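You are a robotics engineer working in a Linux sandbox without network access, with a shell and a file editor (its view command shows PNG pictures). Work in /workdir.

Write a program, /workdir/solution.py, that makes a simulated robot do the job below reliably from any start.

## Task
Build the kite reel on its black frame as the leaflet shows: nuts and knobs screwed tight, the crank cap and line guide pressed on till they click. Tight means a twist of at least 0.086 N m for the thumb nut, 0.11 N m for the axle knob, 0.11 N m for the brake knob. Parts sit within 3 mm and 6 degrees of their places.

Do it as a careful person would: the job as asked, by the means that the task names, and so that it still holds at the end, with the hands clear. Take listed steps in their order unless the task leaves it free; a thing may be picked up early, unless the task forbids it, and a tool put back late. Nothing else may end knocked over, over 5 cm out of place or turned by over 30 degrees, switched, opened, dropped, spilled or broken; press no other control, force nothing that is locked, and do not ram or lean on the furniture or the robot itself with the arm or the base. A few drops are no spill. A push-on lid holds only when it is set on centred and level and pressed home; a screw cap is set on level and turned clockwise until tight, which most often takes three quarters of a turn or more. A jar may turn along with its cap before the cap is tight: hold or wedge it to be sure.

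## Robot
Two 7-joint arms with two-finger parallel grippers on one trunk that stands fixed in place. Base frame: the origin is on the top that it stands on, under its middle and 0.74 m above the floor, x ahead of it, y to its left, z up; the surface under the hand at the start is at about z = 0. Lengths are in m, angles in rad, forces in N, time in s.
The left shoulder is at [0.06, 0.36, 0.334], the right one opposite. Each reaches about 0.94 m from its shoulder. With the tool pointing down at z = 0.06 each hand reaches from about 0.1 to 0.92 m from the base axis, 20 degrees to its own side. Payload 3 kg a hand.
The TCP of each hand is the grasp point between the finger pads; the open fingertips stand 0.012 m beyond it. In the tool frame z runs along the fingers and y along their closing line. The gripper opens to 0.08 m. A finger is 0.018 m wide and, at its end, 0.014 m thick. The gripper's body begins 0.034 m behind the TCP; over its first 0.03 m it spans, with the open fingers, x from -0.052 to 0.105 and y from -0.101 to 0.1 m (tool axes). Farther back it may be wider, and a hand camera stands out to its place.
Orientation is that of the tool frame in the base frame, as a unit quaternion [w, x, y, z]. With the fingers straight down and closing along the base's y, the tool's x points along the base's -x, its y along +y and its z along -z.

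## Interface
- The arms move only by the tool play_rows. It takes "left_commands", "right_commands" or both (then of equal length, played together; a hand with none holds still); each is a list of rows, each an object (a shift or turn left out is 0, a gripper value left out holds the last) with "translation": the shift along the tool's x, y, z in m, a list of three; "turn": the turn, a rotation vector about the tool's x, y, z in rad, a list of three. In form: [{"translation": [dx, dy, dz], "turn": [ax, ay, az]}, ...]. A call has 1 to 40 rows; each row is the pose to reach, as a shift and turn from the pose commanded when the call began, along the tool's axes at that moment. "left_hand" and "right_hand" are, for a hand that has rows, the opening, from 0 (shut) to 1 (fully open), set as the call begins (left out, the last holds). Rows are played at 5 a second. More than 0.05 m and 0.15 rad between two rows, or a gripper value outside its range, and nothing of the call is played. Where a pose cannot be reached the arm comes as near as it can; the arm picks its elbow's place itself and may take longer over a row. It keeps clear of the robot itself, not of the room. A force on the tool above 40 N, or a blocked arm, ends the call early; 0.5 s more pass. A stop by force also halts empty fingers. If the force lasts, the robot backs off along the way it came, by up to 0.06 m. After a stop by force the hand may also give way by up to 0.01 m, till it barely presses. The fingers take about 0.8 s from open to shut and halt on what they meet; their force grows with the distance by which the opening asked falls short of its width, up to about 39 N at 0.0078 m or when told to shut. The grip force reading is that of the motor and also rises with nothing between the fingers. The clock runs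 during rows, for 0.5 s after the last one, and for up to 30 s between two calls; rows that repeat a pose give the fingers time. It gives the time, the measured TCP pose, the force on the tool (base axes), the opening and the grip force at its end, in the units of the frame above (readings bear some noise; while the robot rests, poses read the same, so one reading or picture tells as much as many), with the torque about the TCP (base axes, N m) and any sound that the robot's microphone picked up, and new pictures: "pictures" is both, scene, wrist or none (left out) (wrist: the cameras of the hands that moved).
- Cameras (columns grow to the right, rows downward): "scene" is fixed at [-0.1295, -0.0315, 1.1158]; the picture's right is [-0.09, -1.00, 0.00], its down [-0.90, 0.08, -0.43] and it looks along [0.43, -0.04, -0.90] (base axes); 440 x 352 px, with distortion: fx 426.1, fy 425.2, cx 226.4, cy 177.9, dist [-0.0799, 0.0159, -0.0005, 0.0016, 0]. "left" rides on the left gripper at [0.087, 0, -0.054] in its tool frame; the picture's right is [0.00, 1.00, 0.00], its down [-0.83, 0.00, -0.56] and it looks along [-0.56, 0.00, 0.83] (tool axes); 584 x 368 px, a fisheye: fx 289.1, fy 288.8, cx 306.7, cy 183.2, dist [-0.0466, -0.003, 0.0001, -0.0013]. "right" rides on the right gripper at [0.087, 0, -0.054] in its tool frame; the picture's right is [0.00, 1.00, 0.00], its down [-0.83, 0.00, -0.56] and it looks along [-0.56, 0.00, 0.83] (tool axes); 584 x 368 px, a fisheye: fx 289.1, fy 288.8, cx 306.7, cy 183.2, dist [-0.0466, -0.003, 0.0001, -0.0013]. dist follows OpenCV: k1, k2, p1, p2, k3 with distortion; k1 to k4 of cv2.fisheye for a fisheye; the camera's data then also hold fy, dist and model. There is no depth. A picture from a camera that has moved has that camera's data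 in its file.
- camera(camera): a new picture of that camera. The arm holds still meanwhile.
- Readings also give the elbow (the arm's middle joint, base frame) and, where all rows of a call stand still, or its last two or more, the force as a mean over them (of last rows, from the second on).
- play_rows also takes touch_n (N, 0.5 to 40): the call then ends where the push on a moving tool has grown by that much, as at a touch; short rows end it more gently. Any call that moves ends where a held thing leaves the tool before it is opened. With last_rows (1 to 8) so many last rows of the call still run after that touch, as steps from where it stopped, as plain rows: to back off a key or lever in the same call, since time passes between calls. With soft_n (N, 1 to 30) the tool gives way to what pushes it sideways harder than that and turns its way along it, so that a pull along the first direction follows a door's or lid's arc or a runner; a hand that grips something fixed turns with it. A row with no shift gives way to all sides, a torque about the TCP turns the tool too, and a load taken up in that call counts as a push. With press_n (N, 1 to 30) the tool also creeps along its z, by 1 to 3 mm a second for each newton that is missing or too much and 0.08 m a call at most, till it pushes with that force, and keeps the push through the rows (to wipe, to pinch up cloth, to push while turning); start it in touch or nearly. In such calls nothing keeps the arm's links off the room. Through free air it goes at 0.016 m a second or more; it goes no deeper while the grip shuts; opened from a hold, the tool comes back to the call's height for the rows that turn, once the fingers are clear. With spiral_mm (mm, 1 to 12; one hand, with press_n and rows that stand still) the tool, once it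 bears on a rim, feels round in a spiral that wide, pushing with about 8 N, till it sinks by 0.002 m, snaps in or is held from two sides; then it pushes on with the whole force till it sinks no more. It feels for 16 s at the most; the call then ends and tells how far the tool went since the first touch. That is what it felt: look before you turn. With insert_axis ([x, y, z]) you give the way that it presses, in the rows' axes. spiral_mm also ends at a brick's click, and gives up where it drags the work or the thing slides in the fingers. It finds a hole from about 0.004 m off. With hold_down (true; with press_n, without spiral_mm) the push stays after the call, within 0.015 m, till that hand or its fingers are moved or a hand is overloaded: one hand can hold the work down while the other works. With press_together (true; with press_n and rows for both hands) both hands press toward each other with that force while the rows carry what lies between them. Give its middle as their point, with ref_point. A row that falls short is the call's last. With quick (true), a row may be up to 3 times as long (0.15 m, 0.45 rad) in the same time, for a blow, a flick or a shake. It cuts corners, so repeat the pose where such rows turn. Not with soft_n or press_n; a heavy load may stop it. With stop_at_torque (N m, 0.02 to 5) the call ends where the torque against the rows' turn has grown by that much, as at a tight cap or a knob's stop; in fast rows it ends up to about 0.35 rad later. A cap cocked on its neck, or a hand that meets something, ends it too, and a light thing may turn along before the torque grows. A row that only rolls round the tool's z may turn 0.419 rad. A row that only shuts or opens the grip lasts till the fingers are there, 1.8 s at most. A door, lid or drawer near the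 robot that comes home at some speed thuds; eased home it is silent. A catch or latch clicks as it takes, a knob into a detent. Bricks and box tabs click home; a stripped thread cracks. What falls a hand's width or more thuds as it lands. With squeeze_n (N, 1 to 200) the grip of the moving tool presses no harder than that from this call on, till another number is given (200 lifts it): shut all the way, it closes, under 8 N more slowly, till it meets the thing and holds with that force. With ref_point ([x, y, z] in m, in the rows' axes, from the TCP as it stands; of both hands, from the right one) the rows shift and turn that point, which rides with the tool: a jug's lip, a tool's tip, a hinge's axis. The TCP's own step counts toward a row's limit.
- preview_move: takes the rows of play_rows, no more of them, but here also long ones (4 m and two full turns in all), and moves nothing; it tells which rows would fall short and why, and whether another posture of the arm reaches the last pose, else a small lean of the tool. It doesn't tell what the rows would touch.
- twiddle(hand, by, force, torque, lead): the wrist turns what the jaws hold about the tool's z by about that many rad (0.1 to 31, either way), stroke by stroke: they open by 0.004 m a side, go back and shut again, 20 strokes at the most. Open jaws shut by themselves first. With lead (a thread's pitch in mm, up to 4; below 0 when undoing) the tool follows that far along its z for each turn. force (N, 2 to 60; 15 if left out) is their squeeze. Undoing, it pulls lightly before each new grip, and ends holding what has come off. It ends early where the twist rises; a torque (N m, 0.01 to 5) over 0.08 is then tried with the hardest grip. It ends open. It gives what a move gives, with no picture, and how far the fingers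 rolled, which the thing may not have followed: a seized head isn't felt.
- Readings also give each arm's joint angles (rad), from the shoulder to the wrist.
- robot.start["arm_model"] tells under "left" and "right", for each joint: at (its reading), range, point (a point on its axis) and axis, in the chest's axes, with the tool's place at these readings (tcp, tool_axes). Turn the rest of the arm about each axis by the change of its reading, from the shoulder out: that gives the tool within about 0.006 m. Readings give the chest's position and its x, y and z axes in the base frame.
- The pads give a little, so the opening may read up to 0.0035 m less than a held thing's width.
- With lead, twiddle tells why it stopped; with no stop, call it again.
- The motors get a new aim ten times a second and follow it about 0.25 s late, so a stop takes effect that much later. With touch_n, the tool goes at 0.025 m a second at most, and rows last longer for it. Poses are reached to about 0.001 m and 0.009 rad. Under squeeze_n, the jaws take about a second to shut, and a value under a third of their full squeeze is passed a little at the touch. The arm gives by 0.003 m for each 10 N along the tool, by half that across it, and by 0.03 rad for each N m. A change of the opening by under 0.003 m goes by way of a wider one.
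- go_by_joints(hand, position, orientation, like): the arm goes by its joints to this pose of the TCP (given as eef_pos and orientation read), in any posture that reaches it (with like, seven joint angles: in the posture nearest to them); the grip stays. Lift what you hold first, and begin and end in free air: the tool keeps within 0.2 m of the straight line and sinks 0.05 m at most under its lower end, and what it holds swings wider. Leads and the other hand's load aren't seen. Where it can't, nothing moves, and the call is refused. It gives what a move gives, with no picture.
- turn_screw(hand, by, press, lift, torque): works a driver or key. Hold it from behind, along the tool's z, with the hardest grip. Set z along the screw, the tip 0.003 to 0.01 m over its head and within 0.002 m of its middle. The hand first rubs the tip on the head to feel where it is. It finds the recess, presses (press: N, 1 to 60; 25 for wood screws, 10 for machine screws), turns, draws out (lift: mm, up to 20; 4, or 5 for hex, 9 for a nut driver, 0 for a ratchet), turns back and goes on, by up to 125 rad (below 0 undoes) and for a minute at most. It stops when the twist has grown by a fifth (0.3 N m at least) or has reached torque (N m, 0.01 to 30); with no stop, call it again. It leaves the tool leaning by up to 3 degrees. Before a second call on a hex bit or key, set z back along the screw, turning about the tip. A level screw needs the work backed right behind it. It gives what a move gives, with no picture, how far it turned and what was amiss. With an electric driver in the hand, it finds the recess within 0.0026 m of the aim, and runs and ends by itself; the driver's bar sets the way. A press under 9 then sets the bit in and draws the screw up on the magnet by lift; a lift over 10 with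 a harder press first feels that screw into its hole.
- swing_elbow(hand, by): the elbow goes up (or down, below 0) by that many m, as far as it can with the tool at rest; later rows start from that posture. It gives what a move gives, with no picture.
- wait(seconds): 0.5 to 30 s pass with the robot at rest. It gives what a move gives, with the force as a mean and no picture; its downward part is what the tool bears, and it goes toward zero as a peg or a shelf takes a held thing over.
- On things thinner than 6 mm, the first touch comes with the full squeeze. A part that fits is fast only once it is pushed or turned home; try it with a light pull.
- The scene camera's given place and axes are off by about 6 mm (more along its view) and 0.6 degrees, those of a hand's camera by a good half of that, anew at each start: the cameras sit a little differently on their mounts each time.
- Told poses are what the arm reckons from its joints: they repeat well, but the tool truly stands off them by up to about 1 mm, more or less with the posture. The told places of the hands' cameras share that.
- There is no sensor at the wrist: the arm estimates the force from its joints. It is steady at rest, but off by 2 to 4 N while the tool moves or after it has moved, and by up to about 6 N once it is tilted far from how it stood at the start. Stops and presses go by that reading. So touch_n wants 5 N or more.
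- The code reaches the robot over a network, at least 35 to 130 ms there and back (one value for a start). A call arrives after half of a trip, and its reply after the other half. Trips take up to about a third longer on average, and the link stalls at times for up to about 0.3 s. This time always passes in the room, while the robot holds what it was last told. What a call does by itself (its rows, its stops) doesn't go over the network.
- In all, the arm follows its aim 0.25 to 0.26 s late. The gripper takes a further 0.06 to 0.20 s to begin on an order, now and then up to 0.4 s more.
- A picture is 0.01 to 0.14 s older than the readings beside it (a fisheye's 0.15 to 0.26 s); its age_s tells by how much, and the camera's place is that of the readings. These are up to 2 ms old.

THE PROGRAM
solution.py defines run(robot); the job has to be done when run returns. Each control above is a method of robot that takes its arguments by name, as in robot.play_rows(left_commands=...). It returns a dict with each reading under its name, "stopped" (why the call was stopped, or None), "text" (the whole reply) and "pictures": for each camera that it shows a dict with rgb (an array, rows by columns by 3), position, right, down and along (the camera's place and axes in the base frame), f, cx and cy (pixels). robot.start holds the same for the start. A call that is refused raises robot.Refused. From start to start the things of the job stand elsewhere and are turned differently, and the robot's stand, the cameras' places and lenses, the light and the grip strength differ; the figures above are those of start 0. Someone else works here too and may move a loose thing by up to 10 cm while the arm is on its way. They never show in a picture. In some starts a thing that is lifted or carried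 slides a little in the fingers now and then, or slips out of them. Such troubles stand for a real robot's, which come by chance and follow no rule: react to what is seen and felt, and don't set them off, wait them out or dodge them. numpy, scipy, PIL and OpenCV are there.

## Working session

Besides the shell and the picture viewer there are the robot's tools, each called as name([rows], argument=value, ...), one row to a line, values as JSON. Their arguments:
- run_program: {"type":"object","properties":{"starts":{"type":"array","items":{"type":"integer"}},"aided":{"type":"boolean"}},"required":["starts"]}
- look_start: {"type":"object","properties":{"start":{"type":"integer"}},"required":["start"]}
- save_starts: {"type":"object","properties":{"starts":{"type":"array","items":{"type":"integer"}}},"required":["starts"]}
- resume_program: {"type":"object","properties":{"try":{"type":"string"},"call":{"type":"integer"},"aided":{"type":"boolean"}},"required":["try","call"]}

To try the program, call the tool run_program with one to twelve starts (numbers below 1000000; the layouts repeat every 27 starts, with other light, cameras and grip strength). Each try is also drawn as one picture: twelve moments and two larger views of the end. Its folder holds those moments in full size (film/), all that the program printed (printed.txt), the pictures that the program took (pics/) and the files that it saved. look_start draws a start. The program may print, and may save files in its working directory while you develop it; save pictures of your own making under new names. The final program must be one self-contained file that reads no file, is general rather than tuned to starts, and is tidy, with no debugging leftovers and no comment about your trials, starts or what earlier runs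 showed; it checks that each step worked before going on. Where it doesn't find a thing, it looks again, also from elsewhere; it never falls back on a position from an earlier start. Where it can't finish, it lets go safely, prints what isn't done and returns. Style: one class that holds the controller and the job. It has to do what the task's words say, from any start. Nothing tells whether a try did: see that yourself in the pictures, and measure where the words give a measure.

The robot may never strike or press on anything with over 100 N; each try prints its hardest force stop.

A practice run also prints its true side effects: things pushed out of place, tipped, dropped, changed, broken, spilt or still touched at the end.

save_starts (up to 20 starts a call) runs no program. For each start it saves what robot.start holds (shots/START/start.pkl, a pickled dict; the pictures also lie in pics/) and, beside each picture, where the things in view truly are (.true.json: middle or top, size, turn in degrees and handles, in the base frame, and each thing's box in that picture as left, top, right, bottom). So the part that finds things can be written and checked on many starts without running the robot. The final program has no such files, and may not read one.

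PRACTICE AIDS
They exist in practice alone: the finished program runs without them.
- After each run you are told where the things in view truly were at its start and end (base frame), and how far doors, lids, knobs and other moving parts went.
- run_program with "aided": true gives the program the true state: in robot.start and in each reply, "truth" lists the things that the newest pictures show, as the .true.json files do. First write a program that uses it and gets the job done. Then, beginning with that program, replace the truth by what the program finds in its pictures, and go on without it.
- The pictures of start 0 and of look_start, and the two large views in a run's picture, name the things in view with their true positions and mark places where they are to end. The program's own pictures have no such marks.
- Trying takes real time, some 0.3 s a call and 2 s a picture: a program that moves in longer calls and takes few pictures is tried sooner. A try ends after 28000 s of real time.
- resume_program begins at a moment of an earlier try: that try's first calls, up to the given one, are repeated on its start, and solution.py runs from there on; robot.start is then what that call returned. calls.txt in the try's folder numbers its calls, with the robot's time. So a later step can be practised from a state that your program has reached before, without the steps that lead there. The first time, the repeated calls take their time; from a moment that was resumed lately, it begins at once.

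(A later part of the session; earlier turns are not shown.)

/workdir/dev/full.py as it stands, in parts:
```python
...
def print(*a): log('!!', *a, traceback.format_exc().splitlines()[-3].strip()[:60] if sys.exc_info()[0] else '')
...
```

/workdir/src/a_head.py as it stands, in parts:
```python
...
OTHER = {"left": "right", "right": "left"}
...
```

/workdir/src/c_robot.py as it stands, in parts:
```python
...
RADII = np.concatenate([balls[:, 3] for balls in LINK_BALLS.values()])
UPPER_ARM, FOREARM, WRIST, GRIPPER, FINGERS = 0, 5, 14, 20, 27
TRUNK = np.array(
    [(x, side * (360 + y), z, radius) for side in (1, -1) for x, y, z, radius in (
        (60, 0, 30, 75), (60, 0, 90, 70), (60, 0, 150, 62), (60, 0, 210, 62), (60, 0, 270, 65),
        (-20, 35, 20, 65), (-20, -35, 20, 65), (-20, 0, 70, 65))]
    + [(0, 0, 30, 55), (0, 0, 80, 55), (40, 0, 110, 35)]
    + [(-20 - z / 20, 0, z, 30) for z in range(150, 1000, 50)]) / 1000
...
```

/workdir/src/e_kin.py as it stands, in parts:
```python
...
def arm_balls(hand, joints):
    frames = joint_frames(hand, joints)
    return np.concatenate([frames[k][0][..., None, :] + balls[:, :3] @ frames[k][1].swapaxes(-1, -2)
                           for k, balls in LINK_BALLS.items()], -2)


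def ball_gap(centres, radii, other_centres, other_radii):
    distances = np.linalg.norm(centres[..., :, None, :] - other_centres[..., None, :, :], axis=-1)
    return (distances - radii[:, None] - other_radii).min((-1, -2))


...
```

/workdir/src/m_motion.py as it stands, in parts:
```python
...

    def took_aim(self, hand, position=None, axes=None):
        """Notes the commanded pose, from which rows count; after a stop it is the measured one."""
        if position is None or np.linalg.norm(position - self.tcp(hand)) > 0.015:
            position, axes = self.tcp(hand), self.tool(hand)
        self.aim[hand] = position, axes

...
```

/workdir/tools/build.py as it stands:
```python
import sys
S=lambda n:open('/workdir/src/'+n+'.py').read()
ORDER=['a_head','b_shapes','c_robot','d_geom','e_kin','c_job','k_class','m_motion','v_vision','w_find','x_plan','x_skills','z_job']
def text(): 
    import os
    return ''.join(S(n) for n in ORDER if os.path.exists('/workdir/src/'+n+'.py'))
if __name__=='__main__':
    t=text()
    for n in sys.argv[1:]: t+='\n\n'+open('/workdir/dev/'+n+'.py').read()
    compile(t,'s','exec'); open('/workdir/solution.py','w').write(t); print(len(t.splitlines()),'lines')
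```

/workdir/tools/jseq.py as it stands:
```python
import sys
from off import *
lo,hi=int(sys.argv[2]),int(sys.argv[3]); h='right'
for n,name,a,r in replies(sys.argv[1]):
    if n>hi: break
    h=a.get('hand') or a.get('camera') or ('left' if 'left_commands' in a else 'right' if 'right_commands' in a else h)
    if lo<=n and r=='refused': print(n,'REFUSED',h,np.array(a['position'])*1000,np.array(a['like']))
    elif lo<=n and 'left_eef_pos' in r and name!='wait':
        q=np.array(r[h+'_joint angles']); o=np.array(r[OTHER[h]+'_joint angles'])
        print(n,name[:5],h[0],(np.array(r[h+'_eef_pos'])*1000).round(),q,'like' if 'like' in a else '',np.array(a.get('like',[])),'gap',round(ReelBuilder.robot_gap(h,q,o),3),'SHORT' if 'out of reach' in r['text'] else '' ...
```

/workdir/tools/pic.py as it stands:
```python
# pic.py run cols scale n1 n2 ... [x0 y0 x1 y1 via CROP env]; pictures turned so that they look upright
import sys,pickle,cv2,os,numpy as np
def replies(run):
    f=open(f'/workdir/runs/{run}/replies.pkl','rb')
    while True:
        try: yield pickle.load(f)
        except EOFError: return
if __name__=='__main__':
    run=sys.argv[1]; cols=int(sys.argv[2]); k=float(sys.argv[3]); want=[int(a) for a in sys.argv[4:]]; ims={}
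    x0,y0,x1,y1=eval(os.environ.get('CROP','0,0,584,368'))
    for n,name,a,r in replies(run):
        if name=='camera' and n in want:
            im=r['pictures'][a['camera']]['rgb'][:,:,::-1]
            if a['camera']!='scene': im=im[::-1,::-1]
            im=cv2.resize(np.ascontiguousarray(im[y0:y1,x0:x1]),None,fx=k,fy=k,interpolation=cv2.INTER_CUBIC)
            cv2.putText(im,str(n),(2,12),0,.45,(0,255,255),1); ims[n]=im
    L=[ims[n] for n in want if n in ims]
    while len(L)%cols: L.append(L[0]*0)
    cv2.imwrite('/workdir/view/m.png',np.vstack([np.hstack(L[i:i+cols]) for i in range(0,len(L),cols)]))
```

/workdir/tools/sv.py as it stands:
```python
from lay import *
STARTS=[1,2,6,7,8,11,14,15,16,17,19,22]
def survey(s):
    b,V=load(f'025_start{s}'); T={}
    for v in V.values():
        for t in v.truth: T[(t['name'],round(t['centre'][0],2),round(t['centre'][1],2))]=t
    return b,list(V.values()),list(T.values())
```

```bash
cd /workdir; ls runs | tail -12; grep -n -E '!!|== |REFUSED' runs/028_start11/log.txt | cut -c1-260 | head -120
```

```text
026_start0
026_start14
026_start16
026_start2
027_start0
027_start14
027_start16
027_start2
028_start0
028_start11
028_start15
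028_start24
27:== step 0 spacer #144 t216 r184
46:== step 1 studded flange #201 t289 r238
62:== step 0.046 bearing #252 t343 r281
73:!! Trying again: the bearing slid in the fingers. File "solution.py", line 1135, in check_grip
77:== step 0.046 bearing #311 t418 r336
98:== step 3 spool #404 t527 r422
116:== step 4 crank flange #464 t590 r469
137:== step 0.07 bearing #525 t665 r539
139:   REFUSED go_by_joints it found no way there; nothing moved
140:   REFUSED go_by_joints it found no way there; nothing moved
141:   REFUSED go_by_joints it found no way there; nothing moved
142:   REFUSED go_by_joints it found no way there; nothing moved
143:!! Trying again: the left arm finds no way to its goal. File "solution.py", line 1060, in approach
144:== step 0.07 bearing #533 t690 r559
146:   REFUSED go_by_joints it found no way there; nothing moved
147:   REFUSED go_by_joints it found no way there; nothing moved
148:   REFUSED go_by_joints it found no way there; nothing moved
149:   REFUSED go_by_joints it found no way there; nothing moved
150:!! Trying again: the left arm finds no way to its goal. File "solution.py", line 1060, in approach
151:== step 0.07 bearing #538 t710 r576
159:   REFUSED go_by_joints it found no way there; nothing moved
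160:   REFUSED go_by_joints it found no way there; nothing moved
161:   REFUSED go_by_joints it found no way there; nothing moved
162:   REFUSED go_by_joints it found no way there; nothing moved
185:== step 6 thumb nut #658 t873 r713
207:== step 7 thumb nut #900 t1238 r1164
229:== step 8 thumb nut #1067 t1486 r1440
234:!! Trying again: the left hand was stopped on its way. File "solution.py", line 1056, in reach
235:== step 8 thumb nut #1085 t1514 r1462
240:!! Trying again: the left hand was stopped on its way. File "solution.py", line 1056, in reach
241:== step 8 thumb nut #1100 t1541 r1487
246:!! Trying again: the left hand was stopped on its way. File "solution.py", line 1056, in reach
247:== step 8 thumb nut #1115 t1571 r1518
252:!! Trying again: the left arm finds no way to its goal. File "solution.py", line 1060, in approach
253:== step 8 thumb nut #1124 t1598 r1548
284:== step 9 axle knob #1371 t2003 r2087
286:   REFUSED go_by_joints it found no way there; nothing moved
287:   REFUSED go_by_joints it found no way there; nothing moved
288:   REFUSED go_by_joints it found no way there; nothing moved
289:   REFUSED go_by_joints it found no way there; nothing moved
290:!! Trying again: the left arm finds no way to its goal. File "solution.py", line 1060, in approach
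291:== step 9 axle knob #1376 t2012 r2094
293:   REFUSED go_by_joints it found no way there; nothing moved
294:   REFUSED go_by_joints it found no way there; nothing moved
295:   REFUSED go_by_joints it found no way there; nothing moved
296:   REFUSED go_by_joints it found no way there; nothing moved
297:   REFUSED go_by_joints it found no way there; nothing moved
298:!! Trying again: the left arm finds no way to its goal. File "solution.py", line 1060, in approach
299:== step 9 axle knob #1379 t2021 r2104
312:!! Trying again: the axle knob is no longer where it was. File "solution.py", line 1150, in pick
313:== step 9 axle knob #1442 t2111 r2188
317:   REFUSED go_by_joints it found no way there; nothing moved
331:!! Trying again: the axle knob does not get tight. File "solution.py", line 1317, in screw_tight
332:== step 9 axle knob #1572 t2358 r2567
340:== step 10 crank grip #1613 t2422 r2652
361:== step 11 crank cap #1682 t2522 r2799
392:== step 12 brake knob #1796 t2676 r2958
412:!! Trying again: the brake knob slid in the fingers. File "solution.py", line 1135, in check_grip
416:== step 12 brake knob #1889 t2800 r3084
436:== step 13 line guide #2011 t3022 r3466
447:!! Trying again: the line guide slid in the fingers. File "solution.py", line 1135, in check_grip
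451:== step 13 line guide #2072 t3104 r3539
```

```bash
cd /workdir; cat tools/off.py tools/lay.py tools/plantest.py; ls runs/028_start11 runs/028_start11/film
```

```text
# offline: rebuild views from a run's replies with the current sources
import sys,pickle,cv2,numpy as np
sys.path.insert(0,'/workdir/tools')
import build
from pic import replies
np.set_printoptions(precision=2,suppress=True,linewidth=170)
exec(compile(build.text(),'sol','exec'))
def load(run,want=None):
    b=None; V={}
    for n,name,a,r in replies(run):
        if r=='refused': continue
        if name=='start':
            st=r if 'arm_model' in r else dict(r,arm_model=pickle.load(open('/workdir/shots/0/start.pkl','rb'))['arm_model'])
            b=ReelBuilder(SimpleNamespace(start=st))
        if 'left_eef_pos' in r: b.reading=r
        if name=='camera' and a['camera']!='scene' and (want is None or want(n)):
            V[n]=b.make_view(a['camera'],r['pictures'][a['camera']]); V[n].truth=r.get('truth'); V[n].n=n
    return b,V
def draw(b,v,solids,pose,cover=(),k=3,size=None,past_load=True,dots=True):
    P,T=b.outline(v,solids,pose,cover,past_load); uv=b.project(v,pose[:3]+P@pose_axes(pose).T)
    im=cv2.resize(np.clip(v.image,0,255).astype(np.uint8)[:,:,::-1],None,fx=k,fy=k,interpolation=cv2.INTER_CUBIC)
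    q=((uv+.5)*k-.5).round().astype(int)
    if dots:
        for x,y in q: im[y:y+1+(k>3),x:x+1+(k>3)]=(0,255,0)
    if size:
        c=(q.min(0)+q.max(0))/2 if len(q) else np.array([292,184])*k
        im=cv2.getRectSubPix(im,size,tuple(map(float,np.round(c))))
    return im[::-1,::-1].copy()
def sheet(L,cols,f='/workdir/view/m.png'):
    L=list(L)
    while len(L)%cols: L.append(L[0]*0)
    cv2.imwrite(f,np.vstack([np.hstack(L[i:i+cols]) for i in range(0,len(L),cols)]))
# offline world from the true layouts
from off import *
TR={s:T for s,T in pickle.load(open('/workdir/dev/truths.pkl','rb')).values()}
NAMES = {'reel spacer': 'spacer', 'line spool': 'spool', 'ball bearing': 'bearing'}
def world(start,cls=None):
    st=pickle.load(open(f'/workdir/shots/{start}/start.pkl','rb')); st={k:v for k,v in st.items() if k!='pictures'}
    b=(cls or ReelBuilder)(SimpleNamespace(start=st,Refused=KeyError)); th=lambda k,p,s='loose':SimpleNamespace(kind=k,pose=p,state=s)
    for t in TR[start]:
        k = NAMES.get(t['name'], t['name']); c = np.array(t['centre']) * [1, 1, 0]
        if k == 'reel frame':
            b.A = c + [0, .047, 0]
            b.fixtures += [th(n, make_pose(b.A), 'fixed') for n in ('jig', 'bar', 'axle', 'brake post', 'socket')] + [th('stand', make_pose(b.A + [-.1, .106, 0]), 'fixed')]
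        elif k == 'leaflet': b.fixtures.append(th(k, make_pose(c - [.097, 0, 0], np.radians(t['yaw'] + 90)), 'fixed'))
        elif k in SHAPES: b.parts.append(th(k, make_pose(c, np.radians(t['yaw']) + (np.pi / 2 if k == 'line guide' else -np.pi/2))))
    return b
from lay import *
import time
from sv import survey, STARTS
def full_truth():
    D={}
    for s,T in TR.items():
        for t in T: D.setdefault(s%27,{}).setdefault((t['name'],round(t['centre'][0],2),round(t['centre'][1],2)),t)
    for s in STARTS:
        for t in survey(s)[2]: D[s].setdefault((t['name'],round(t['centre'][0],2),round(t['centre'][1],2)),t)
    return {s:list(d.values()) for s,d in D.items()}
import os
if not os.path.exists('/workdir/dev/layouts.pkl'): pickle.dump(full_truth(),open('/workdir/dev/layouts.pkl','wb'))
TR.update(pickle.load(open('/workdir/dev/layouts.pkl','rb')))
def prep(s):
    b=world(s); b.fixtures.pop(0); b.frame=make_pose(b.A); b.reel_yaw=np.pi
    b.fixtures.sort(key=lambda f:(FRAME_KINDS+('stand','leaflet')).index(f.kind))
    y=TABLE_GRID[...,1]-b.A[1]; x=TABLE_GRID[...,0]
    b.edge_distance=np.maximum(0,np.min([y+.65,.65-y,x+.08,b.A[0]+.42-x],0))
    for h in SIDE: b.reading=dict(b.reading,**{h+'_joint angles':PARKED.tolist()})
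    return b
def desc(p,pl): return f'{p.kind}({p.pose[0]:.2f},{p.pose[1]:.2f})'+(f'{pl.hand[0]}{pl.lean:+.2f} c{pl.cost:.1f}' if pl else ' NONE')
if __name__=='__main__':
  for s in map(int,sys.argv[1:]):
    b=prep(s); t0=time.time(); out=[]; n=len(b.parts)
    pts=b.obstacles(b.fixtures+b.whole_reel())
    for p in b.loose():
        if p.kind not in LARGE+('spacer',) and distance(p.pose,b.frame)<.2 and not b.plan_grip(p,points=pts):
            pl=b.plan_grip(p,leans=LEANS); out.append('PRE '+desc(p,pl))
            if pl: b.forget(p)
    for st in STEPS:
        P=b.loose(st.kind); f=thing(st.kind,b.seat(st),'fitted',step=st)
        if P:
            o=[(pl,p) for p in P if (pl:=b.plan_grip(p,st))]
            if o:
                pl,p=min(o,key=lambda e:e[0].cost)
                if pl.cost>3: out.append('ok '+desc(p,pl))
            else:
                p=P[0]; out.append(desc(p,b.plan_grip(p,leans=LEANS)))
            b.forget(p)
        b.parts.append(f)
    print(s,n,'; '.join(out),f'[{time.time()-t0:.0f}s]',flush=True)
runs/028_start11:
calls.txt
film
film.png
log.txt
pics
printed.txt
replies.pkl
solution.py
state-1.pkl
state0.pkl
state1.pkl
state10.pkl
state11.pkl
state12.pkl
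state13.pkl
state14.pkl
state2.pkl
state3.pkl
state4.pkl
state5.pkl
state6.pkl
state7.pkl
state8.pkl
state9.pkl

runs/028_start11/film:
00_0s.png
01_68s.png
02_149s.png
03_307s.png
04_580s.png
05_797s.png
06_1088s.png
07_1483s.png
08_2021s.png
09_2359s.png
10_2756s.png
11_3184s.png
```

```bash
cd /workdir/tools; export OMP_NUM_THREADS=1; python3 jseq.py 028_start11 515 562 | cut -c1-210; sed -n 27,28p ../runs/028_start11/log.txt; sed -n 20,26p ../runs/028_start11/log.txt | cut -c1-700
```

```text
515 play_ r [333. -60.  97.] [ 0.78  0.1   0.04  2.71 -0.03  0.33 -2.12]  [] gap 0.141 
516 play_ r [333. -60. 135.] [ 0.78 -0.02  0.06  2.71  0.    0.45 -2.15]  [] gap 0.141 
517 play_ r [333. -60. 135.] [ 0.78 -0.02  0.06  2.71  0.    0.45 -2.15]  [] gap 0.141 
518 play_ r [334. -61. 160.] [ 0.78 -0.09  0.06  2.71  0.01  0.53 -2.16]  [] gap 0.141 
519 play_ r [284. -53. 160.] [ 0.83 -0.16  0.12  2.79  0.04  0.52 -2.06]  [] gap 0.141 
522 play_ r [334. -61. 160.] [ 0.77 -0.09  0.06  2.7   0.02  0.53 -2.16]  [] gap 0.141 
523 play_ r [334. -60. 135.] [ 0.77 -0.02  0.06  2.71  0.    0.46 -2.15]  [] gap 0.141 
526 play_ l [270. 773. 407.] [-1.11 -0.3   0.01  2.2   0.01  1.24 -0.3 ]  [] gap 0.122 
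527 play_ r [333. -61. 170.] [ 0.77 -0.12  0.07  2.7   0.02  0.56 -2.16]  [] gap 0.141 
528 go_by r [ 380. -200.  200.] [ 0.44 -0.35  0.02  2.83  0.02  0.66 -1.23] like [ 0.44 -0.35  0.03  2.83  0.02  0.66 -1.23] gap 0.121 
529 go_by r [ 145. -906.  451.] [-0.6  -0.14 -0.81  1.9   0.02  1.24 -0.31] like [-0.53 -0.15 -0.87  1.9   0.    1.24 -0.3 ] gap 0.119 
530 go_by l [300. 650. 340.] [-0.92 -0.54  0.04  2.58  0.02  1.1   0.73] like [-0.92 -0.54  0.04  2.58  0.02  1.1   0.73] gap 0.112 
531 go_by l [664. 153. 319.] [0.07 0.27 0.25 1.77 0.06 1.07 1.24] like [0.07 0.27 0.25 1.77 0.06 1.07 1.24] gap 0.111 
531 REFUSED left [ 197.85 -441.39  170.  ] [1.06 1.07 0.47 0.97 0.09 1.03 1.75]
531 REFUSED left [ 197.85 -441.39  170.  ] [1.06 1.07 0.47 0.97 0.09 1.03 1.75]
532 go_by l [380. 200. 340.] [ 0.44 -0.6   0.02  2.63  0.01  1.12  1.5 ] like [ 0.44 -0.6   0.02  2.63  0.01  1.12  1.5 ] gap 0.115 
533 go_by l [ 400. -169.  326.] [0.76 0.23 0.24 1.8  0.06 1.08 1.63] like [0.75 0.23 0.24 1.8  0.05 1.07 1.62] gap 0.12 
533 REFUSED left [ 197.85 -441.39  170.  ] [1.06 1.07 0.47 0.97 0.09 1.03 1.75]
533 REFUSED left [ 197.85 -441.39  170.  ] [1.06 1.07 0.47 0.97 0.09 1.03 1.75]
534 play_ l [ 400. -170.  326.] [0.76 0.24 0.24 1.79 0.05 1.08 1.63]  [] gap 0.12 
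534 REFUSED left [ 197.85 -441.39  170.  ] [1.06 1.07 0.47 0.97 0.09 1.03 1.75]
535 go_by l [380. 200. 341.] [ 0.45 -0.61  0.01  2.63  0.01  1.12  1.69] like [ 0.44 -0.6   0.02  2.63  0.01  1.12  1.69] gap 0.121 
536 go_by l [ 399. -170.  325.] [0.74 0.23 0.25 1.8  0.05 1.07 1.73] like [0.75 0.23 0.24 1.8  0.05 1.07 1.72] gap 0.123 
536 REFUSED left [ 197.85 -441.39  170.  ] [1.06 1.07 0.47 0.97 0.09 1.03 1.75]
536 REFUSED left [ 197.85 -441.39  170.  ] [1.06 1.07 0.47 0.97 0.09 1.03 1.75]
537 go_by l [381. 200. 340.] [ 0.44 -0.6   0.02  2.63  0.01  1.11  1.74] like [ 0.44 -0.6   0.02  2.63  0.01  1.12  1.74] gap 0.123 
538 go_by l [ 400. -171.  326.] [0.75 0.24 0.24 1.79 0.05 1.08 1.75] like [0.75 0.23 0.24 1.8  0.05 1.07 1.75] gap 0.124 
538 REFUSED left [ 197.85 -441.39  170.  ] [1.06 1.07 0.47 0.97 0.09 1.03 1.75]
539 play_ r [ 144. -906.  451.] [-0.6  -0.14 -0.81  1.9   0.02  1.24 -0.31]  [] gap 0.119 
540 go_by l [610. 386. 376.] [ 0.02 -0.03 -0.07  1.99  0.02  1.16  0.72] like [-0.17 -0.03  0.12  2.    0.03  1.16  0.72] gap 0.11 
541 go_by l [270. 773. 408.] [-1.1  -0.3  -0.    2.2   0.01  1.24 -0.3 ] like [-1.1  -0.3   0.    2.2   0.    1.24 -0.3 ] gap 0.122 
542 go_by r [ 200. -444.  170.] [-0.51 -0.32 -0.03  2.91 -0.01  1.36  0.01] like [-0.51 -0.33 -0.03  2.91 -0.01  1.36  0.  ] gap 0.057 
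543 play_ r [ 200. -443.  103.] [-0.5  -0.06 -0.03  2.92 -0.01  1.09  0.  ]  [] gap 0.06 
544 play_ r [ 200. -444.   68.] [-0.5   0.09 -0.04  2.9  -0.01  0.96 -0.  ]  [] gap 0.062 
545 play_ r [ 243. -468.   68.] [-0.49  0.17 -0.04  2.75  0.    1.02 -0.01]  [] gap 0.111 
548 play_ r [ 200. -444.   68.] [-0.49  0.09 -0.04  2.9  -0.01  0.95 -0.  ]  [] gap 0.061 
549 play_ r [ 200. -443.   43.] [-0.49  0.2  -0.04  2.88  0.    0.87 -0.01]  [] gap 0.06 
552 play_ r [ 199. -444.   42.] [-0.49  0.2  -0.04  2.88  0.    0.86 -0.01]  [] gap 0.059 
553 play_ r [ 199. -444.   16.] [-0.49  0.31 -0.04  2.85  0.01  0.78 -0.01]  [] gap 0.055 
554 play_ r [ 199. -444.   16.] [-0.49  0.31 -0.04  2.85  0.01  0.78 -0.01]  [] gap 0.054 
557 play_ r [ 199. -445.   36.] [-0.49  0.23 -0.04  2.87  0.    0.84 -0.01]  [] gap 0.059 
558 play_ r [ 199. -444.  170.] [-0.48 -0.33 -0.06  2.91 -0.02  1.36  0.01]  [] gap 0.057 
559 go_by r [ 425. -330.  262.] [ 0.32 -0.56 -0.52  2.88  0.87  0.74 -0.36] like [ 0.33 -0.57 -0.54  2.88  0.86  0.74 -0.36] gap 0.126 
560 go_by r [ 446. -260.  256.] [ 1.08 -0.75 -0.96  2.86  1.73  0.18 -0.68] like [ 1.14 -0.81 -1.01  2.85  1.74  0.11 -0.73] gap 0.099 
560 REFUSED right [ 181.63 -162.72  170.  ] [ 1.95 -1.05 -1.49  2.82  2.62 -0.51 -1.1 ]
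560 REFUSED right [ 181.63 -162.72  170.  ] [ 1.95 -1.05 -1.49  2.82  2.62 -0.51 -1.1 ]
561 go_by r [ 404. -114.  287.] [ 1.02 -0.52 -0.48  2.81  0.86  0.41 -0.78] like [ 1.01 -0.52 -0.48  2.81  0.86  0.42 -0.79] gap 0.123 
562 go_by r [280. -50. 200.] [ 0.94 -0.28  0.01  2.77  0.01  0.65 -0.89] like [ 0.95 -0.28  0.    2.76  0.    0.66 -0.89] gap 0.12 
== step 0 spacer #144 t216 r184
    fit measure_post [156, 160] [ 0.41 -0.06  0.81  0.  ] 0.72
    fit seen_in_hand [134] [ 0.38 -0.19  0.    0.  ] 0.46
    in hand [-8.03 -0.35 25.81] (array([-2.17,  0.32,  6.34]), 0)
  held [408.97 -30.79  -0.   165.28] ([0.408, -0.03, 0.02], -82.0) offset [-8.26 -0.   25.72] seen [-8.03 -0.35 25.81] w 0.0219 #136 t205 r171
 put aside #136 t205 r171
   #142 play_rows {'touch_n': 6} [280.4 141.1  26.7] F [0.1, 2.1, -1.9] T [-0.49, -0.09, 0.04] w 0.0219 stopped in row 8 (right hand): TOUCH
  lower to -4.0 foot -0.3
saved 0 144
```

View /workdir/runs/028_start11/film.png

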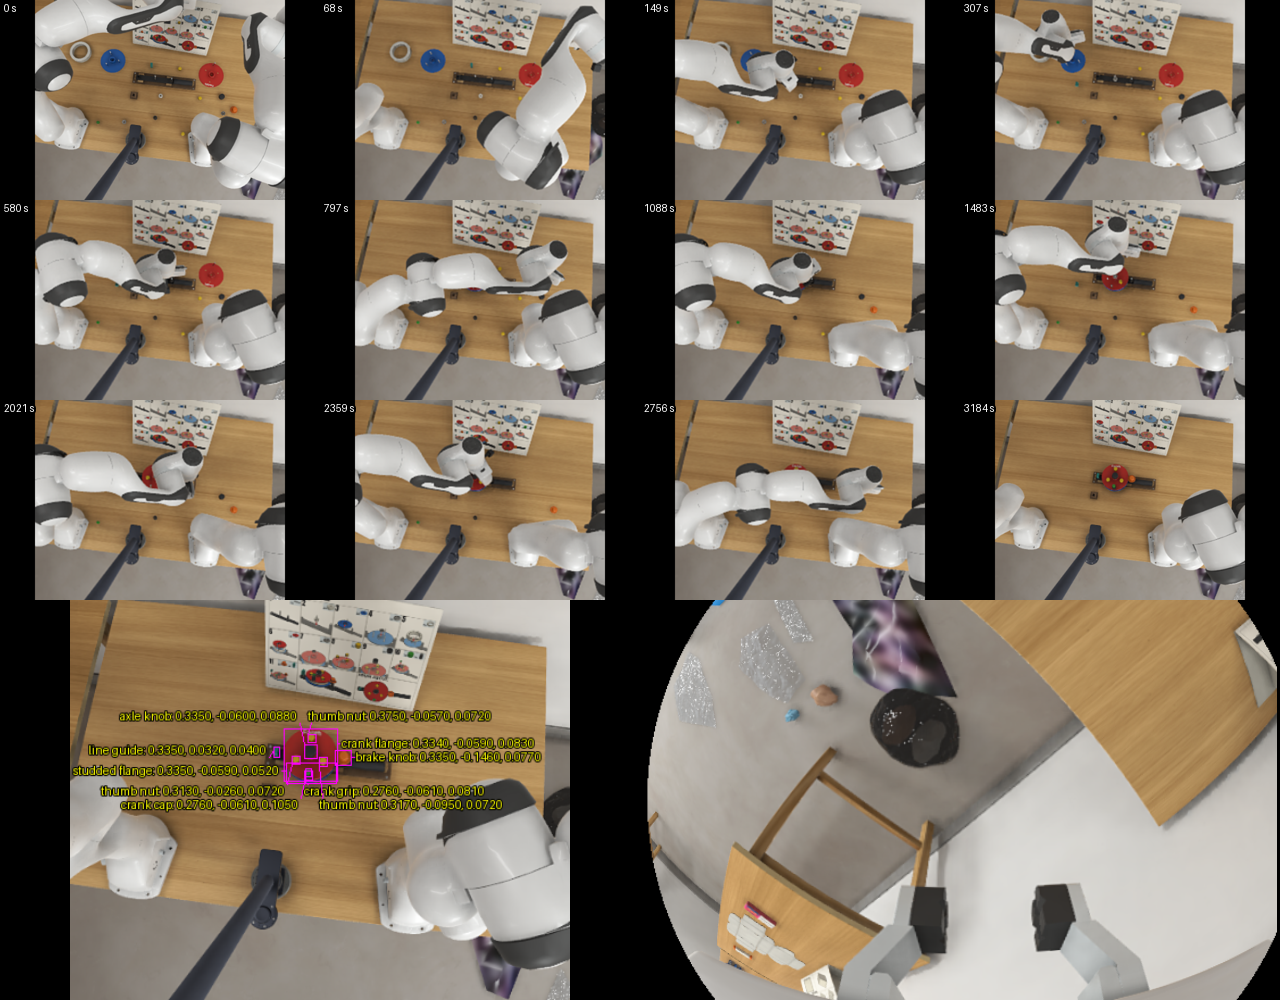

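```bash
cd /workdir/tools; export OMP_NUM_THREADS=1; cat > refs.py <<'E'
import sys,glob
from off import *
def parts(h,q,o):
    balls=arm_balls(h,q)[...,:FINGERS,:]; radii=RADII[:FINGERS]
    return np.array([ball_gap(balls[...,FOREARM:,:],radii[FOREARM:],TRUNK[:,:3],TRUNK[:,3]).min(),
      ball_gap(balls[...,FOREARM:,:],radii[FOREARM:],arm_balls(OTHER[h],o),RADII).min(),
      ball_gap(balls[..., WRIST:, :], radii[WRIST:], balls[..., :FOREARM, :], radii[:FOREARM]).min(),
      ball_gap(balls[..., GRIPPER:, :], radii[GRIPPER:], balls[..., FOREARM:WRIST - 1, :],radii[FOREARM:WRIST - 1]).min()])
A=[]
for run in sys.argv[1:]:
    prev=None; last=None
    for n,name,a,r in replies(run):
        if name=='go_by_joints':
            h=a['hand']; q=np.array(prev[h+'_joint angles']); o=np.array(prev[OTHER[h]+'_joint angles']); g=np.array(a['like'])
            e=parts(h,g,o); w=parts(h,np.linspace(q,g,15),o)
            if r=='refused':
                if last!=(n,tuple(g[:6].round(1))): print(run[-7:],n,'REF',h[0],(np.array(a['position'])*1000).round(),'end',(e*1000).round(),'way',(w*1000).round(),g,'from',q[:6].round(1))
                last=(n,tuple(g[:6].round(1)))
            else: A.append((run[-7:],n,h[0],(np.array(a['position'])*1000).round(),(e*1000).round(),(w*1000).round()))
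        if r!='refused' and 'left_eef_pos' in r: prev=r
for k in range(4):
    print('least accepted',k)
    for x in sorted(A,key=lambda x:x[4][k])[:4]: print('  ',*x)
print(len(A))
E
python3 refs.py 028_start11 028_start0 028_start15 028_start24 027_start0 027_start14 027_start16 027_start2 | cut -c1-220
```

```text
start11 531 REF l [ 198. -441.  170.] end [ 33.  47. 402. 125.] way [ 33.  47. 374. 111.] [1.06 1.07 0.47 0.97 0.09 1.03 1.75] from [0.1 0.3 0.2 1.8 0.1 1.1]
start11 533 REF l [ 198. -441.  170.] end [ 33.  47. 402. 125.] way [ 33.  47. 372. 120.] [1.06 1.07 0.47 0.97 0.09 1.03 1.75] from [0.8 0.2 0.2 1.8 0.1 1.1]
start11 534 REF l [ 198. -441.  170.] end [ 33.  47. 402. 125.] way [ 33.  47. 372. 120.] [1.06 1.07 0.47 0.97 0.09 1.03 1.75] from [0.8 0.2 0.2 1.8 0.1 1.1]
start11 536 REF l [ 198. -441.  170.] end [ 33.  47. 402. 125.] way [ 33.  47. 372. 123.] [1.06 1.07 0.47 0.97 0.09 1.03 1.75] from [0.7 0.2 0.2 1.8 0.  1.1]
start11 538 REF l [ 198. -441.  170.] end [ 33.  47. 402. 125.] way [ 33.  47. 372. 124.] [1.06 1.07 0.47 0.97 0.09 1.03 1.75] from [0.8 0.2 0.2 1.8 0.1 1.1]
start11 560 REF r [ 182. -163.  170.] end [ 50. 402.  27. 116.] way [ 50. 402.  27. 116.] [ 1.95 -1.05 -1.49  2.82  2.62 -0.51 -1.1 ] from [ 1.1 -0.8 -1.   2.9  1.7  0.2]
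start11 563 REF r [ 391. -133.  253.] end [181. 434. 106. 122.] way [181. 336. 106. 122.] [ 1.62 -0.8  -0.99  2.8   1.75 -0.12 -1.03] from [ 1.3 -0.5 -0.5  2.8  0.9  0.3]
start11 563 REF r [ 391. -133.  253.] end [181. 434. 105. 122.] way [181. 336. 105. 122.] [ 1.61 -0.79 -0.99  2.8   1.75 -0.12 -1.03] from [ 1.3 -0.5 -0.5  2.8  0.9  0.3]
start11 1375 REF l [ 285. -427.  170.] end [ 66.  76. 402. 129.] way [ 65.  76. 376. 129.] [ 1.24  1.01  0.06  0.97  0.07  1.   -0.6 ] from [ 1.3  0.5 -0.2  1.7  0.   0.8]
start11 1376 REF l [ 285. -427.  170.] end [ 66.  76. 402. 129.] way [ 66.  71. 357. 129.] [ 1.24  1.01  0.06  0.97  0.07  1.   -0.6 ] from [ 1.2  0.3 -0.   2.   0.   0.8]
start11 1377 REF l [ 284. -427.  170.] end [ 60.  61. 402. 138.] way [ 60.  61. 358. 134.] [ 1.26  0.98  0.05  1.03 -0.05  0.94  0.  ] from [ 1.2  0.3 -0.   2.   0.   0.8]
start11 1378 REF l [ 284. -427.  170.] end [ 60.  61. 402. 138.] way [ 60.  61. 358. 137.] [ 1.26  0.98  0.05  1.03 -0.05  0.94  0.  ] from [ 1.2  0.3 -0.1  2.   0.   0.8]
start11 1379 REF l [ 284. -427.  170.] end [ 60.  61. 402. 138.] way [ 60.  61. 358. 138.] [ 1.26  0.98  0.05  1.03 -0.05  0.94  0.  ] from [ 1.2  0.3 -0.1  2.   0.   0.8]
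start11 1457 REF l [ 254. -304.  170.] end [ 62.  71. 384. 116.] way [ 62.  71. 293. 116.] [ 1.31  0.61 -0.03  1.61  0.02  0.92  0.75] from [ 0.9  0.1  0.1  2.4 -0.   0.6]
start14 97 REF l [284. 190. 170.] end [131. 441.  67. 129.] way [124. 430.  67. 129.] [ 1.59 -1.08 -1.23  2.98 -1.16  1.14 -0.15] from [ 1.  -0.7 -0.6  2.9 -0.4  1. ]
start14 99 REF l [284. 190. 170.] end [131. 441.  67. 129.] way [131. 402.  67. 129.] [ 1.59 -1.08 -1.23  2.98 -1.16  1.14 -0.15] from [ 1.2 -0.8 -0.6  2.8 -0.5  1.1]
start14 99 REF l [284. 190. 170.] end [131. 398.  66. 135.] way [131. 398.  66. 109.] [ 1.58 -1.06 -1.22  2.98 -1.14  1.12 -3.3 ] from [ 1.2 -0.8 -0.6  2.8 -0.5  1.1]
start14 101 REF l [284. 190. 170.] end [131. 398.  66. 135.] way [131. 378.  66. 114.] [ 1.58 -1.06 -1.22  2.98 -1.14  1.12 -3.3 ] from [ 1.2 -0.8 -0.6  2.8 -0.6  1.1]
start14 103 REF l [284. 190. 170.] end [131. 398.  66. 135.] way [131. 394.  66. 134.] [ 1.58 -1.06 -1.22  2.98 -1.14  1.12 -3.3 ] from [ 1.2 -0.8 -0.6  2.8 -0.6  1.1]
least accepted 0
   start11 1696 r [ 68. 213. 170.] [  4.  50. 311. 127.] [  4.  50. 242. 127.]
   start15 1384 r [ 85. 183. 170.] [  6.  55. 317. 137.] [  6.  55. 247. 128.]
   start15 482 r [ 96. 143. 170.] [  8.  94. 263. 137.] [  8.  94. 263. 120.]
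   start11 272 r [ 89.  75. 170.] [ 17. 144. 190. 140.] [ 17. 144. 185. 120.]
least accepted 1
   start11 1077 l [  65. -237.  170.] [ 22.  47. 332. 141.] [ 22.  45. 307. 120.]
   start11 1092 l [  65. -237.  170.] [ 22.  47. 332. 141.] [ 22.  45. 306. 120.]
   start11 1107 l [  65. -237.  170.] [ 22.  47. 332. 141.] [ 22.  45. 306. 120.]
   start11 1696 r [ 68. 213. 170.] [  4.  50. 311. 127.] [  4.  50. 242. 127.]
least accepted 2
   start14 1173 l [209. 490. 170.] [ 74. 355.  46. 116.] [ 74. 355.  46. 116.]
   start11 1135 r [  66. -232.  170.] [ 38. 252.  63. 120.] [ 38. 250.  63. 120.]
   start14 104 l [284. 190. 170.] [134. 396.  65. 114.] [134. 394.  65. 110.]
   start14 1207 l [285. 190. 170.] [135. 397.  66. 114.] [129. 397.  66. 110.]
least accepted 3
   start11 43 r [ 330. -640.  330.] [204. 391. 195. 105.] [107. 331. 178. 105.]
   _start0 43 r [ 330. -640.  330.] [204. 391. 195. 105.] [107. 330. 178. 105.]
   _start0 618 r [ 330. -640.  330.] [204. 391. 195. 105.] [107. 330. 178. 105.]
   start15 44 r [ 330. -640.  330.] [204. 391. 195. 105.] [108. 330. 178. 105.]
1310
```

```bash
cd /workdir/tools; export OMP_NUM_THREADS=1; python3 jseq.py 028_start11 1076 1126 | cut -c1-170; sed -n 229,253p ../runs/028_start11/log.txt | cut -c1-330
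```

```text
1076 play_ l [365. -61. 170.] [ 0.93  0.16  0.01  2.33 -0.    0.65  0.94]  [] gap 0.12 
1077 go_by l [  64. -237.  170.] [ 1.53  0.3   0.03  2.19 -0.02  0.45  0.01] like [ 1.53  0.3   0.03  2.19 -0.01  0.45  0.  ] gap 0.002 
1078 play_ l [  65. -237.  106.] [ 1.53  0.44  0.03  2.19 -0.04  0.31  0.02]  [] gap 0.014 
1079 play_ l [  65. -236.  126.] [ 1.52  0.39  0.04  2.2  -0.04  0.35  0.02]  [] gap 0.012 
1080 play_ l [  65. -236.  126.] [ 1.52  0.39  0.04  2.2  -0.04  0.35  0.02]  [] gap 0.012 
1083 play_ l [  65. -236.  126.] [ 1.52  0.39  0.04  2.2  -0.04  0.35  0.02]  [] gap 0.012 
1084 play_ l [  64. -237.  102.] [ 1.52  0.45  0.04  2.19 -0.05  0.31  0.03]  [] gap 0.015 SHORT
1085 play_ l [  64. -236.  170.] [ 1.5   0.3   0.06  2.2  -0.04  0.45  0.02]  [] gap 0.003 
1086 go_by l [366. -60. 170.] [ 0.89  0.16  0.05  2.33 -0.01  0.65  0.95] like [ 0.89  0.16  0.05  2.33 -0.01  0.65  0.95] gap 0.12 
1087 play_ l [365. -60. 160.] [ 0.89  0.18  0.05  2.33 -0.01  0.62  0.95]  [] gap 0.12 
1090 play_ l [365. -60. 161.] [ 0.89  0.18  0.05  2.33 -0.01  0.62  0.95]  [] gap 0.12 
1091 play_ l [364. -60. 170.] [ 0.89  0.16  0.05  2.33 -0.01  0.65  0.95]  [] gap 0.12 
1092 go_by l [  64. -237.  170.] [ 1.53  0.3   0.03  2.2  -0.01  0.45 -0.  ] like [ 1.53  0.3   0.03  2.19 -0.01  0.45  0.  ] gap 0.002 
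1093 play_ l [  65. -237.  106.] [ 1.52  0.44  0.03  2.19 -0.03  0.31  0.01]  [] gap 0.013 
1094 play_ l [  65. -237.  126.] [ 1.52  0.39  0.04  2.2  -0.02  0.35  0.01]  [] gap 0.012 
1095 play_ l [  64. -237.  126.] [ 1.52  0.39  0.04  2.2  -0.02  0.35  0.01]  [] gap 0.012 
1098 play_ l [  64. -237.  126.] [ 1.52  0.39  0.04  2.2  -0.02  0.35  0.01]  [] gap 0.012 
1099 play_ l [  64. -237.  102.] [ 1.52  0.45  0.04  2.19 -0.03  0.3   0.01]  [] gap 0.015 SHORT
1100 play_ l [  64. -236.  170.] [ 1.5   0.3   0.06  2.2  -0.03  0.44  0.01]  [] gap 0.003 
1101 go_by l [365. -60. 170.] [ 0.88  0.16  0.06  2.33 -0.01  0.65  0.95] like [ 0.89  0.16  0.05  2.33 -0.01  0.65  0.95] gap 0.12 
1102 play_ l [365. -60. 160.] [ 0.88  0.18  0.06  2.33 -0.02  0.62  0.95]  [] gap 0.12 
1105 play_ l [365. -60. 160.] [ 0.88  0.18  0.06  2.33 -0.02  0.62  0.95]  [] gap 0.12 
1106 play_ l [365. -60. 170.] [ 0.88  0.16  0.06  2.33 -0.02  0.65  0.95]  [] gap 0.12 
1107 go_by l [  64. -237.  170.] [ 1.54  0.3   0.03  2.19 -0.02  0.45  0.01] like [ 1.53  0.3   0.03  2.19 -0.01  0.45  0.  ] gap 0.002 
1108 play_ l [  64. -238.  106.] [ 1.53  0.44  0.03  2.19 -0.04  0.32  0.02]  [] gap 0.013 
1109 play_ l [  64. -236.  126.] [ 1.53  0.39  0.04  2.19 -0.04  0.36  0.02]  [] gap 0.012 
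1110 play_ l [  64. -237.  126.] [ 1.53  0.39  0.04  2.19 -0.04  0.36  0.02]  [] gap 0.012 
1113 play_ l [  64. -237.  126.] [ 1.53  0.39  0.04  2.19 -0.04  0.36  0.02]  [] gap 0.012 
1114 play_ l [  65. -236.  102.] [ 1.52  0.45  0.04  2.19 -0.04  0.31  0.02]  [] gap 0.015 SHORT
1115 play_ l [  65. -236.  170.] [ 1.51  0.3   0.06  2.2  -0.04  0.45  0.02]  [] gap 0.002 
1116 go_by l [365. -60. 170.] [ 0.88  0.16  0.06  2.33 -0.01  0.65  0.95] like [ 0.89  0.16  0.05  2.33 -0.01  0.65  0.95] gap 0.12 
1117 play_ l [365. -60. 160.] [ 0.88  0.18  0.06  2.33 -0.02  0.62  0.96]  [] gap 0.12 
1120 play_ l [365. -60. 160.] [ 0.88  0.18  0.06  2.33 -0.02  0.62  0.96]  [] gap 0.12 
1121 play_ l [365. -60. 170.] [ 0.88  0.16  0.06  2.33 -0.01  0.65  0.95]  [] gap 0.12 
1122 go_by l [  65. -237.  170.] [ 0.79  0.39  0.73  2.29 -0.05  0.22 -0.61] like [ 0.81  0.38  0.72  2.29  0.    0.21 -0.65] gap 0.007 
1123 play_ l [  65. -237.  160.] [ 0.81  0.41  0.71  2.29 -0.07  0.2  -0.6 ]  [] gap 0.009 SHORT
1124 play_ l [  65. -237.  170.] [ 0.79  0.39  0.74  2.29 -0.05  0.22 -0.6 ]  [] gap 0.007 
1125 go_by l [365. -60. 170.] [ 0.85  0.16  0.09  2.33 -0.02  0.65  0.96] like [ 0.89  0.16  0.05  2.33 -0.01  0.65  0.95] gap 0.12 
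1126 play_ l [365. -60. 160.] [ 0.85  0.19  0.09  2.33 -0.03  0.63  0.96]  [] gap 0.12 
== step 8 thumb nut #1067 t1486 r1440
    fit measure_reel [1072] [-0.27 -0.74  0.44 18.07] 0.76
  reel left [334.85 -59.67] 171.3 [([0.335, -0.059, 0.052], 51.0), ([0.335, -0.059, 0.083], -190.0)] #1072 t1490 r1445
 pick thumb nut [  64.54 -237.71    0.      0.  ] left yaw -90 lean 0.2 open 0.033 #1072 t1490 r1451
   #1084 play_rows {} [  64.5 -236.6  101.7] F [0.3, -0.9, 0.8] T [0.06, 0.16, 0.15] w 0.0332 left hand out of reach, approached as far as the arm can: row 2 (row 2: the arm would meet the robot's body; short by 0.029 m and 0.0 rad)
!! Trying again: the left hand was stopped on its way. File "solution.py", line 1056, in reach
== step 8 thumb nut #1085 t1514 r1462
    fit measure_reel [1089] [ 0.02 -0.15  0.45  8.2 ] 0.73
  reel left [334.88 -59.83] 171.4 [([0.335, -0.059, 0.052], 51.0), ([0.335, -0.059, 0.083], -190.0)] #1089 t1518 r1466
 pick thumb nut [  64.54 -237.71    0.      0.  ] left yaw -90 lean 0.2 open 0.033 #1089 t1518 r1477
   #1099 play_rows {} [  64.2 -237.   101.9] F [-0.2, -0.6, -0.3] T [-0.04, 0.15, -0.02] w 0.0332 left hand out of reach, approached as far as the arm can: row 2 (row 2: the arm would meet the robot's body; short by 0.029 m and 0.0 rad)
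!! Trying again: the left hand was stopped on its way. File "solution.py", line 1056, in reach
== step 8 thumb nut #1100 t1541 r1487
    fit measure_reel [1104] [-0.07 -0.05  0.52  8.37] 0.77
  reel left [334.81 -59.88] 171.5 [([0.335, -0.059, 0.052], 51.0), ([0.335, -0.059, 0.083], -190.0)] #1104 t1545 r1492
 pick thumb nut [  64.54 -237.71    0.      0.  ] left yaw -90 lean 0.2 open 0.033 #1104 t1545 r1505
   #1114 play_rows {} [  64.8 -236.4  101.9] F [0.2, -0.9, -1.0] T [0.07, -0.04, 0.06] w 0.0332 left hand out of reach, approached as far as the arm can: row 2 (row 2: the arm would meet the robot's body; short by 0.029 m and 0.0 rad)
!! Trying again: the left hand was stopped on its way. File "solution.py", line 1056, in reach
== step 8 thumb nut #1115 t1571 r1518
    fit measure_reel [1119] [ 0.06 -0.03  0.38  7.05] 0.74
  reel left [334.87 -59.91] 171.5 [([0.335, -0.059, 0.052], 51.0), ([0.335, -0.059, 0.083], -190.0)] #1119 t1575 r1523
 pick thumb nut [  64.54 -237.71    0.      0.  ] left yaw -120 lean 0.42 open 0.033 #1119 t1575 r1538
   #1123 play_rows {} [  65.  -237.   160.2] F [-1.2, 0.4, -2.3] T [-0.23, 0.03, 0.24] w 0.0332 left hand out of reach, approached as far as the arm can: row 1 (row 1: the arm would meet the robot's body; short by 0.023 m and 0.0 rad)
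!! Trying again: the left arm finds no way to its goal. File "solution.py", line 1060, in approach
== step 8 thumb nut #1124 t1598 r1548
```

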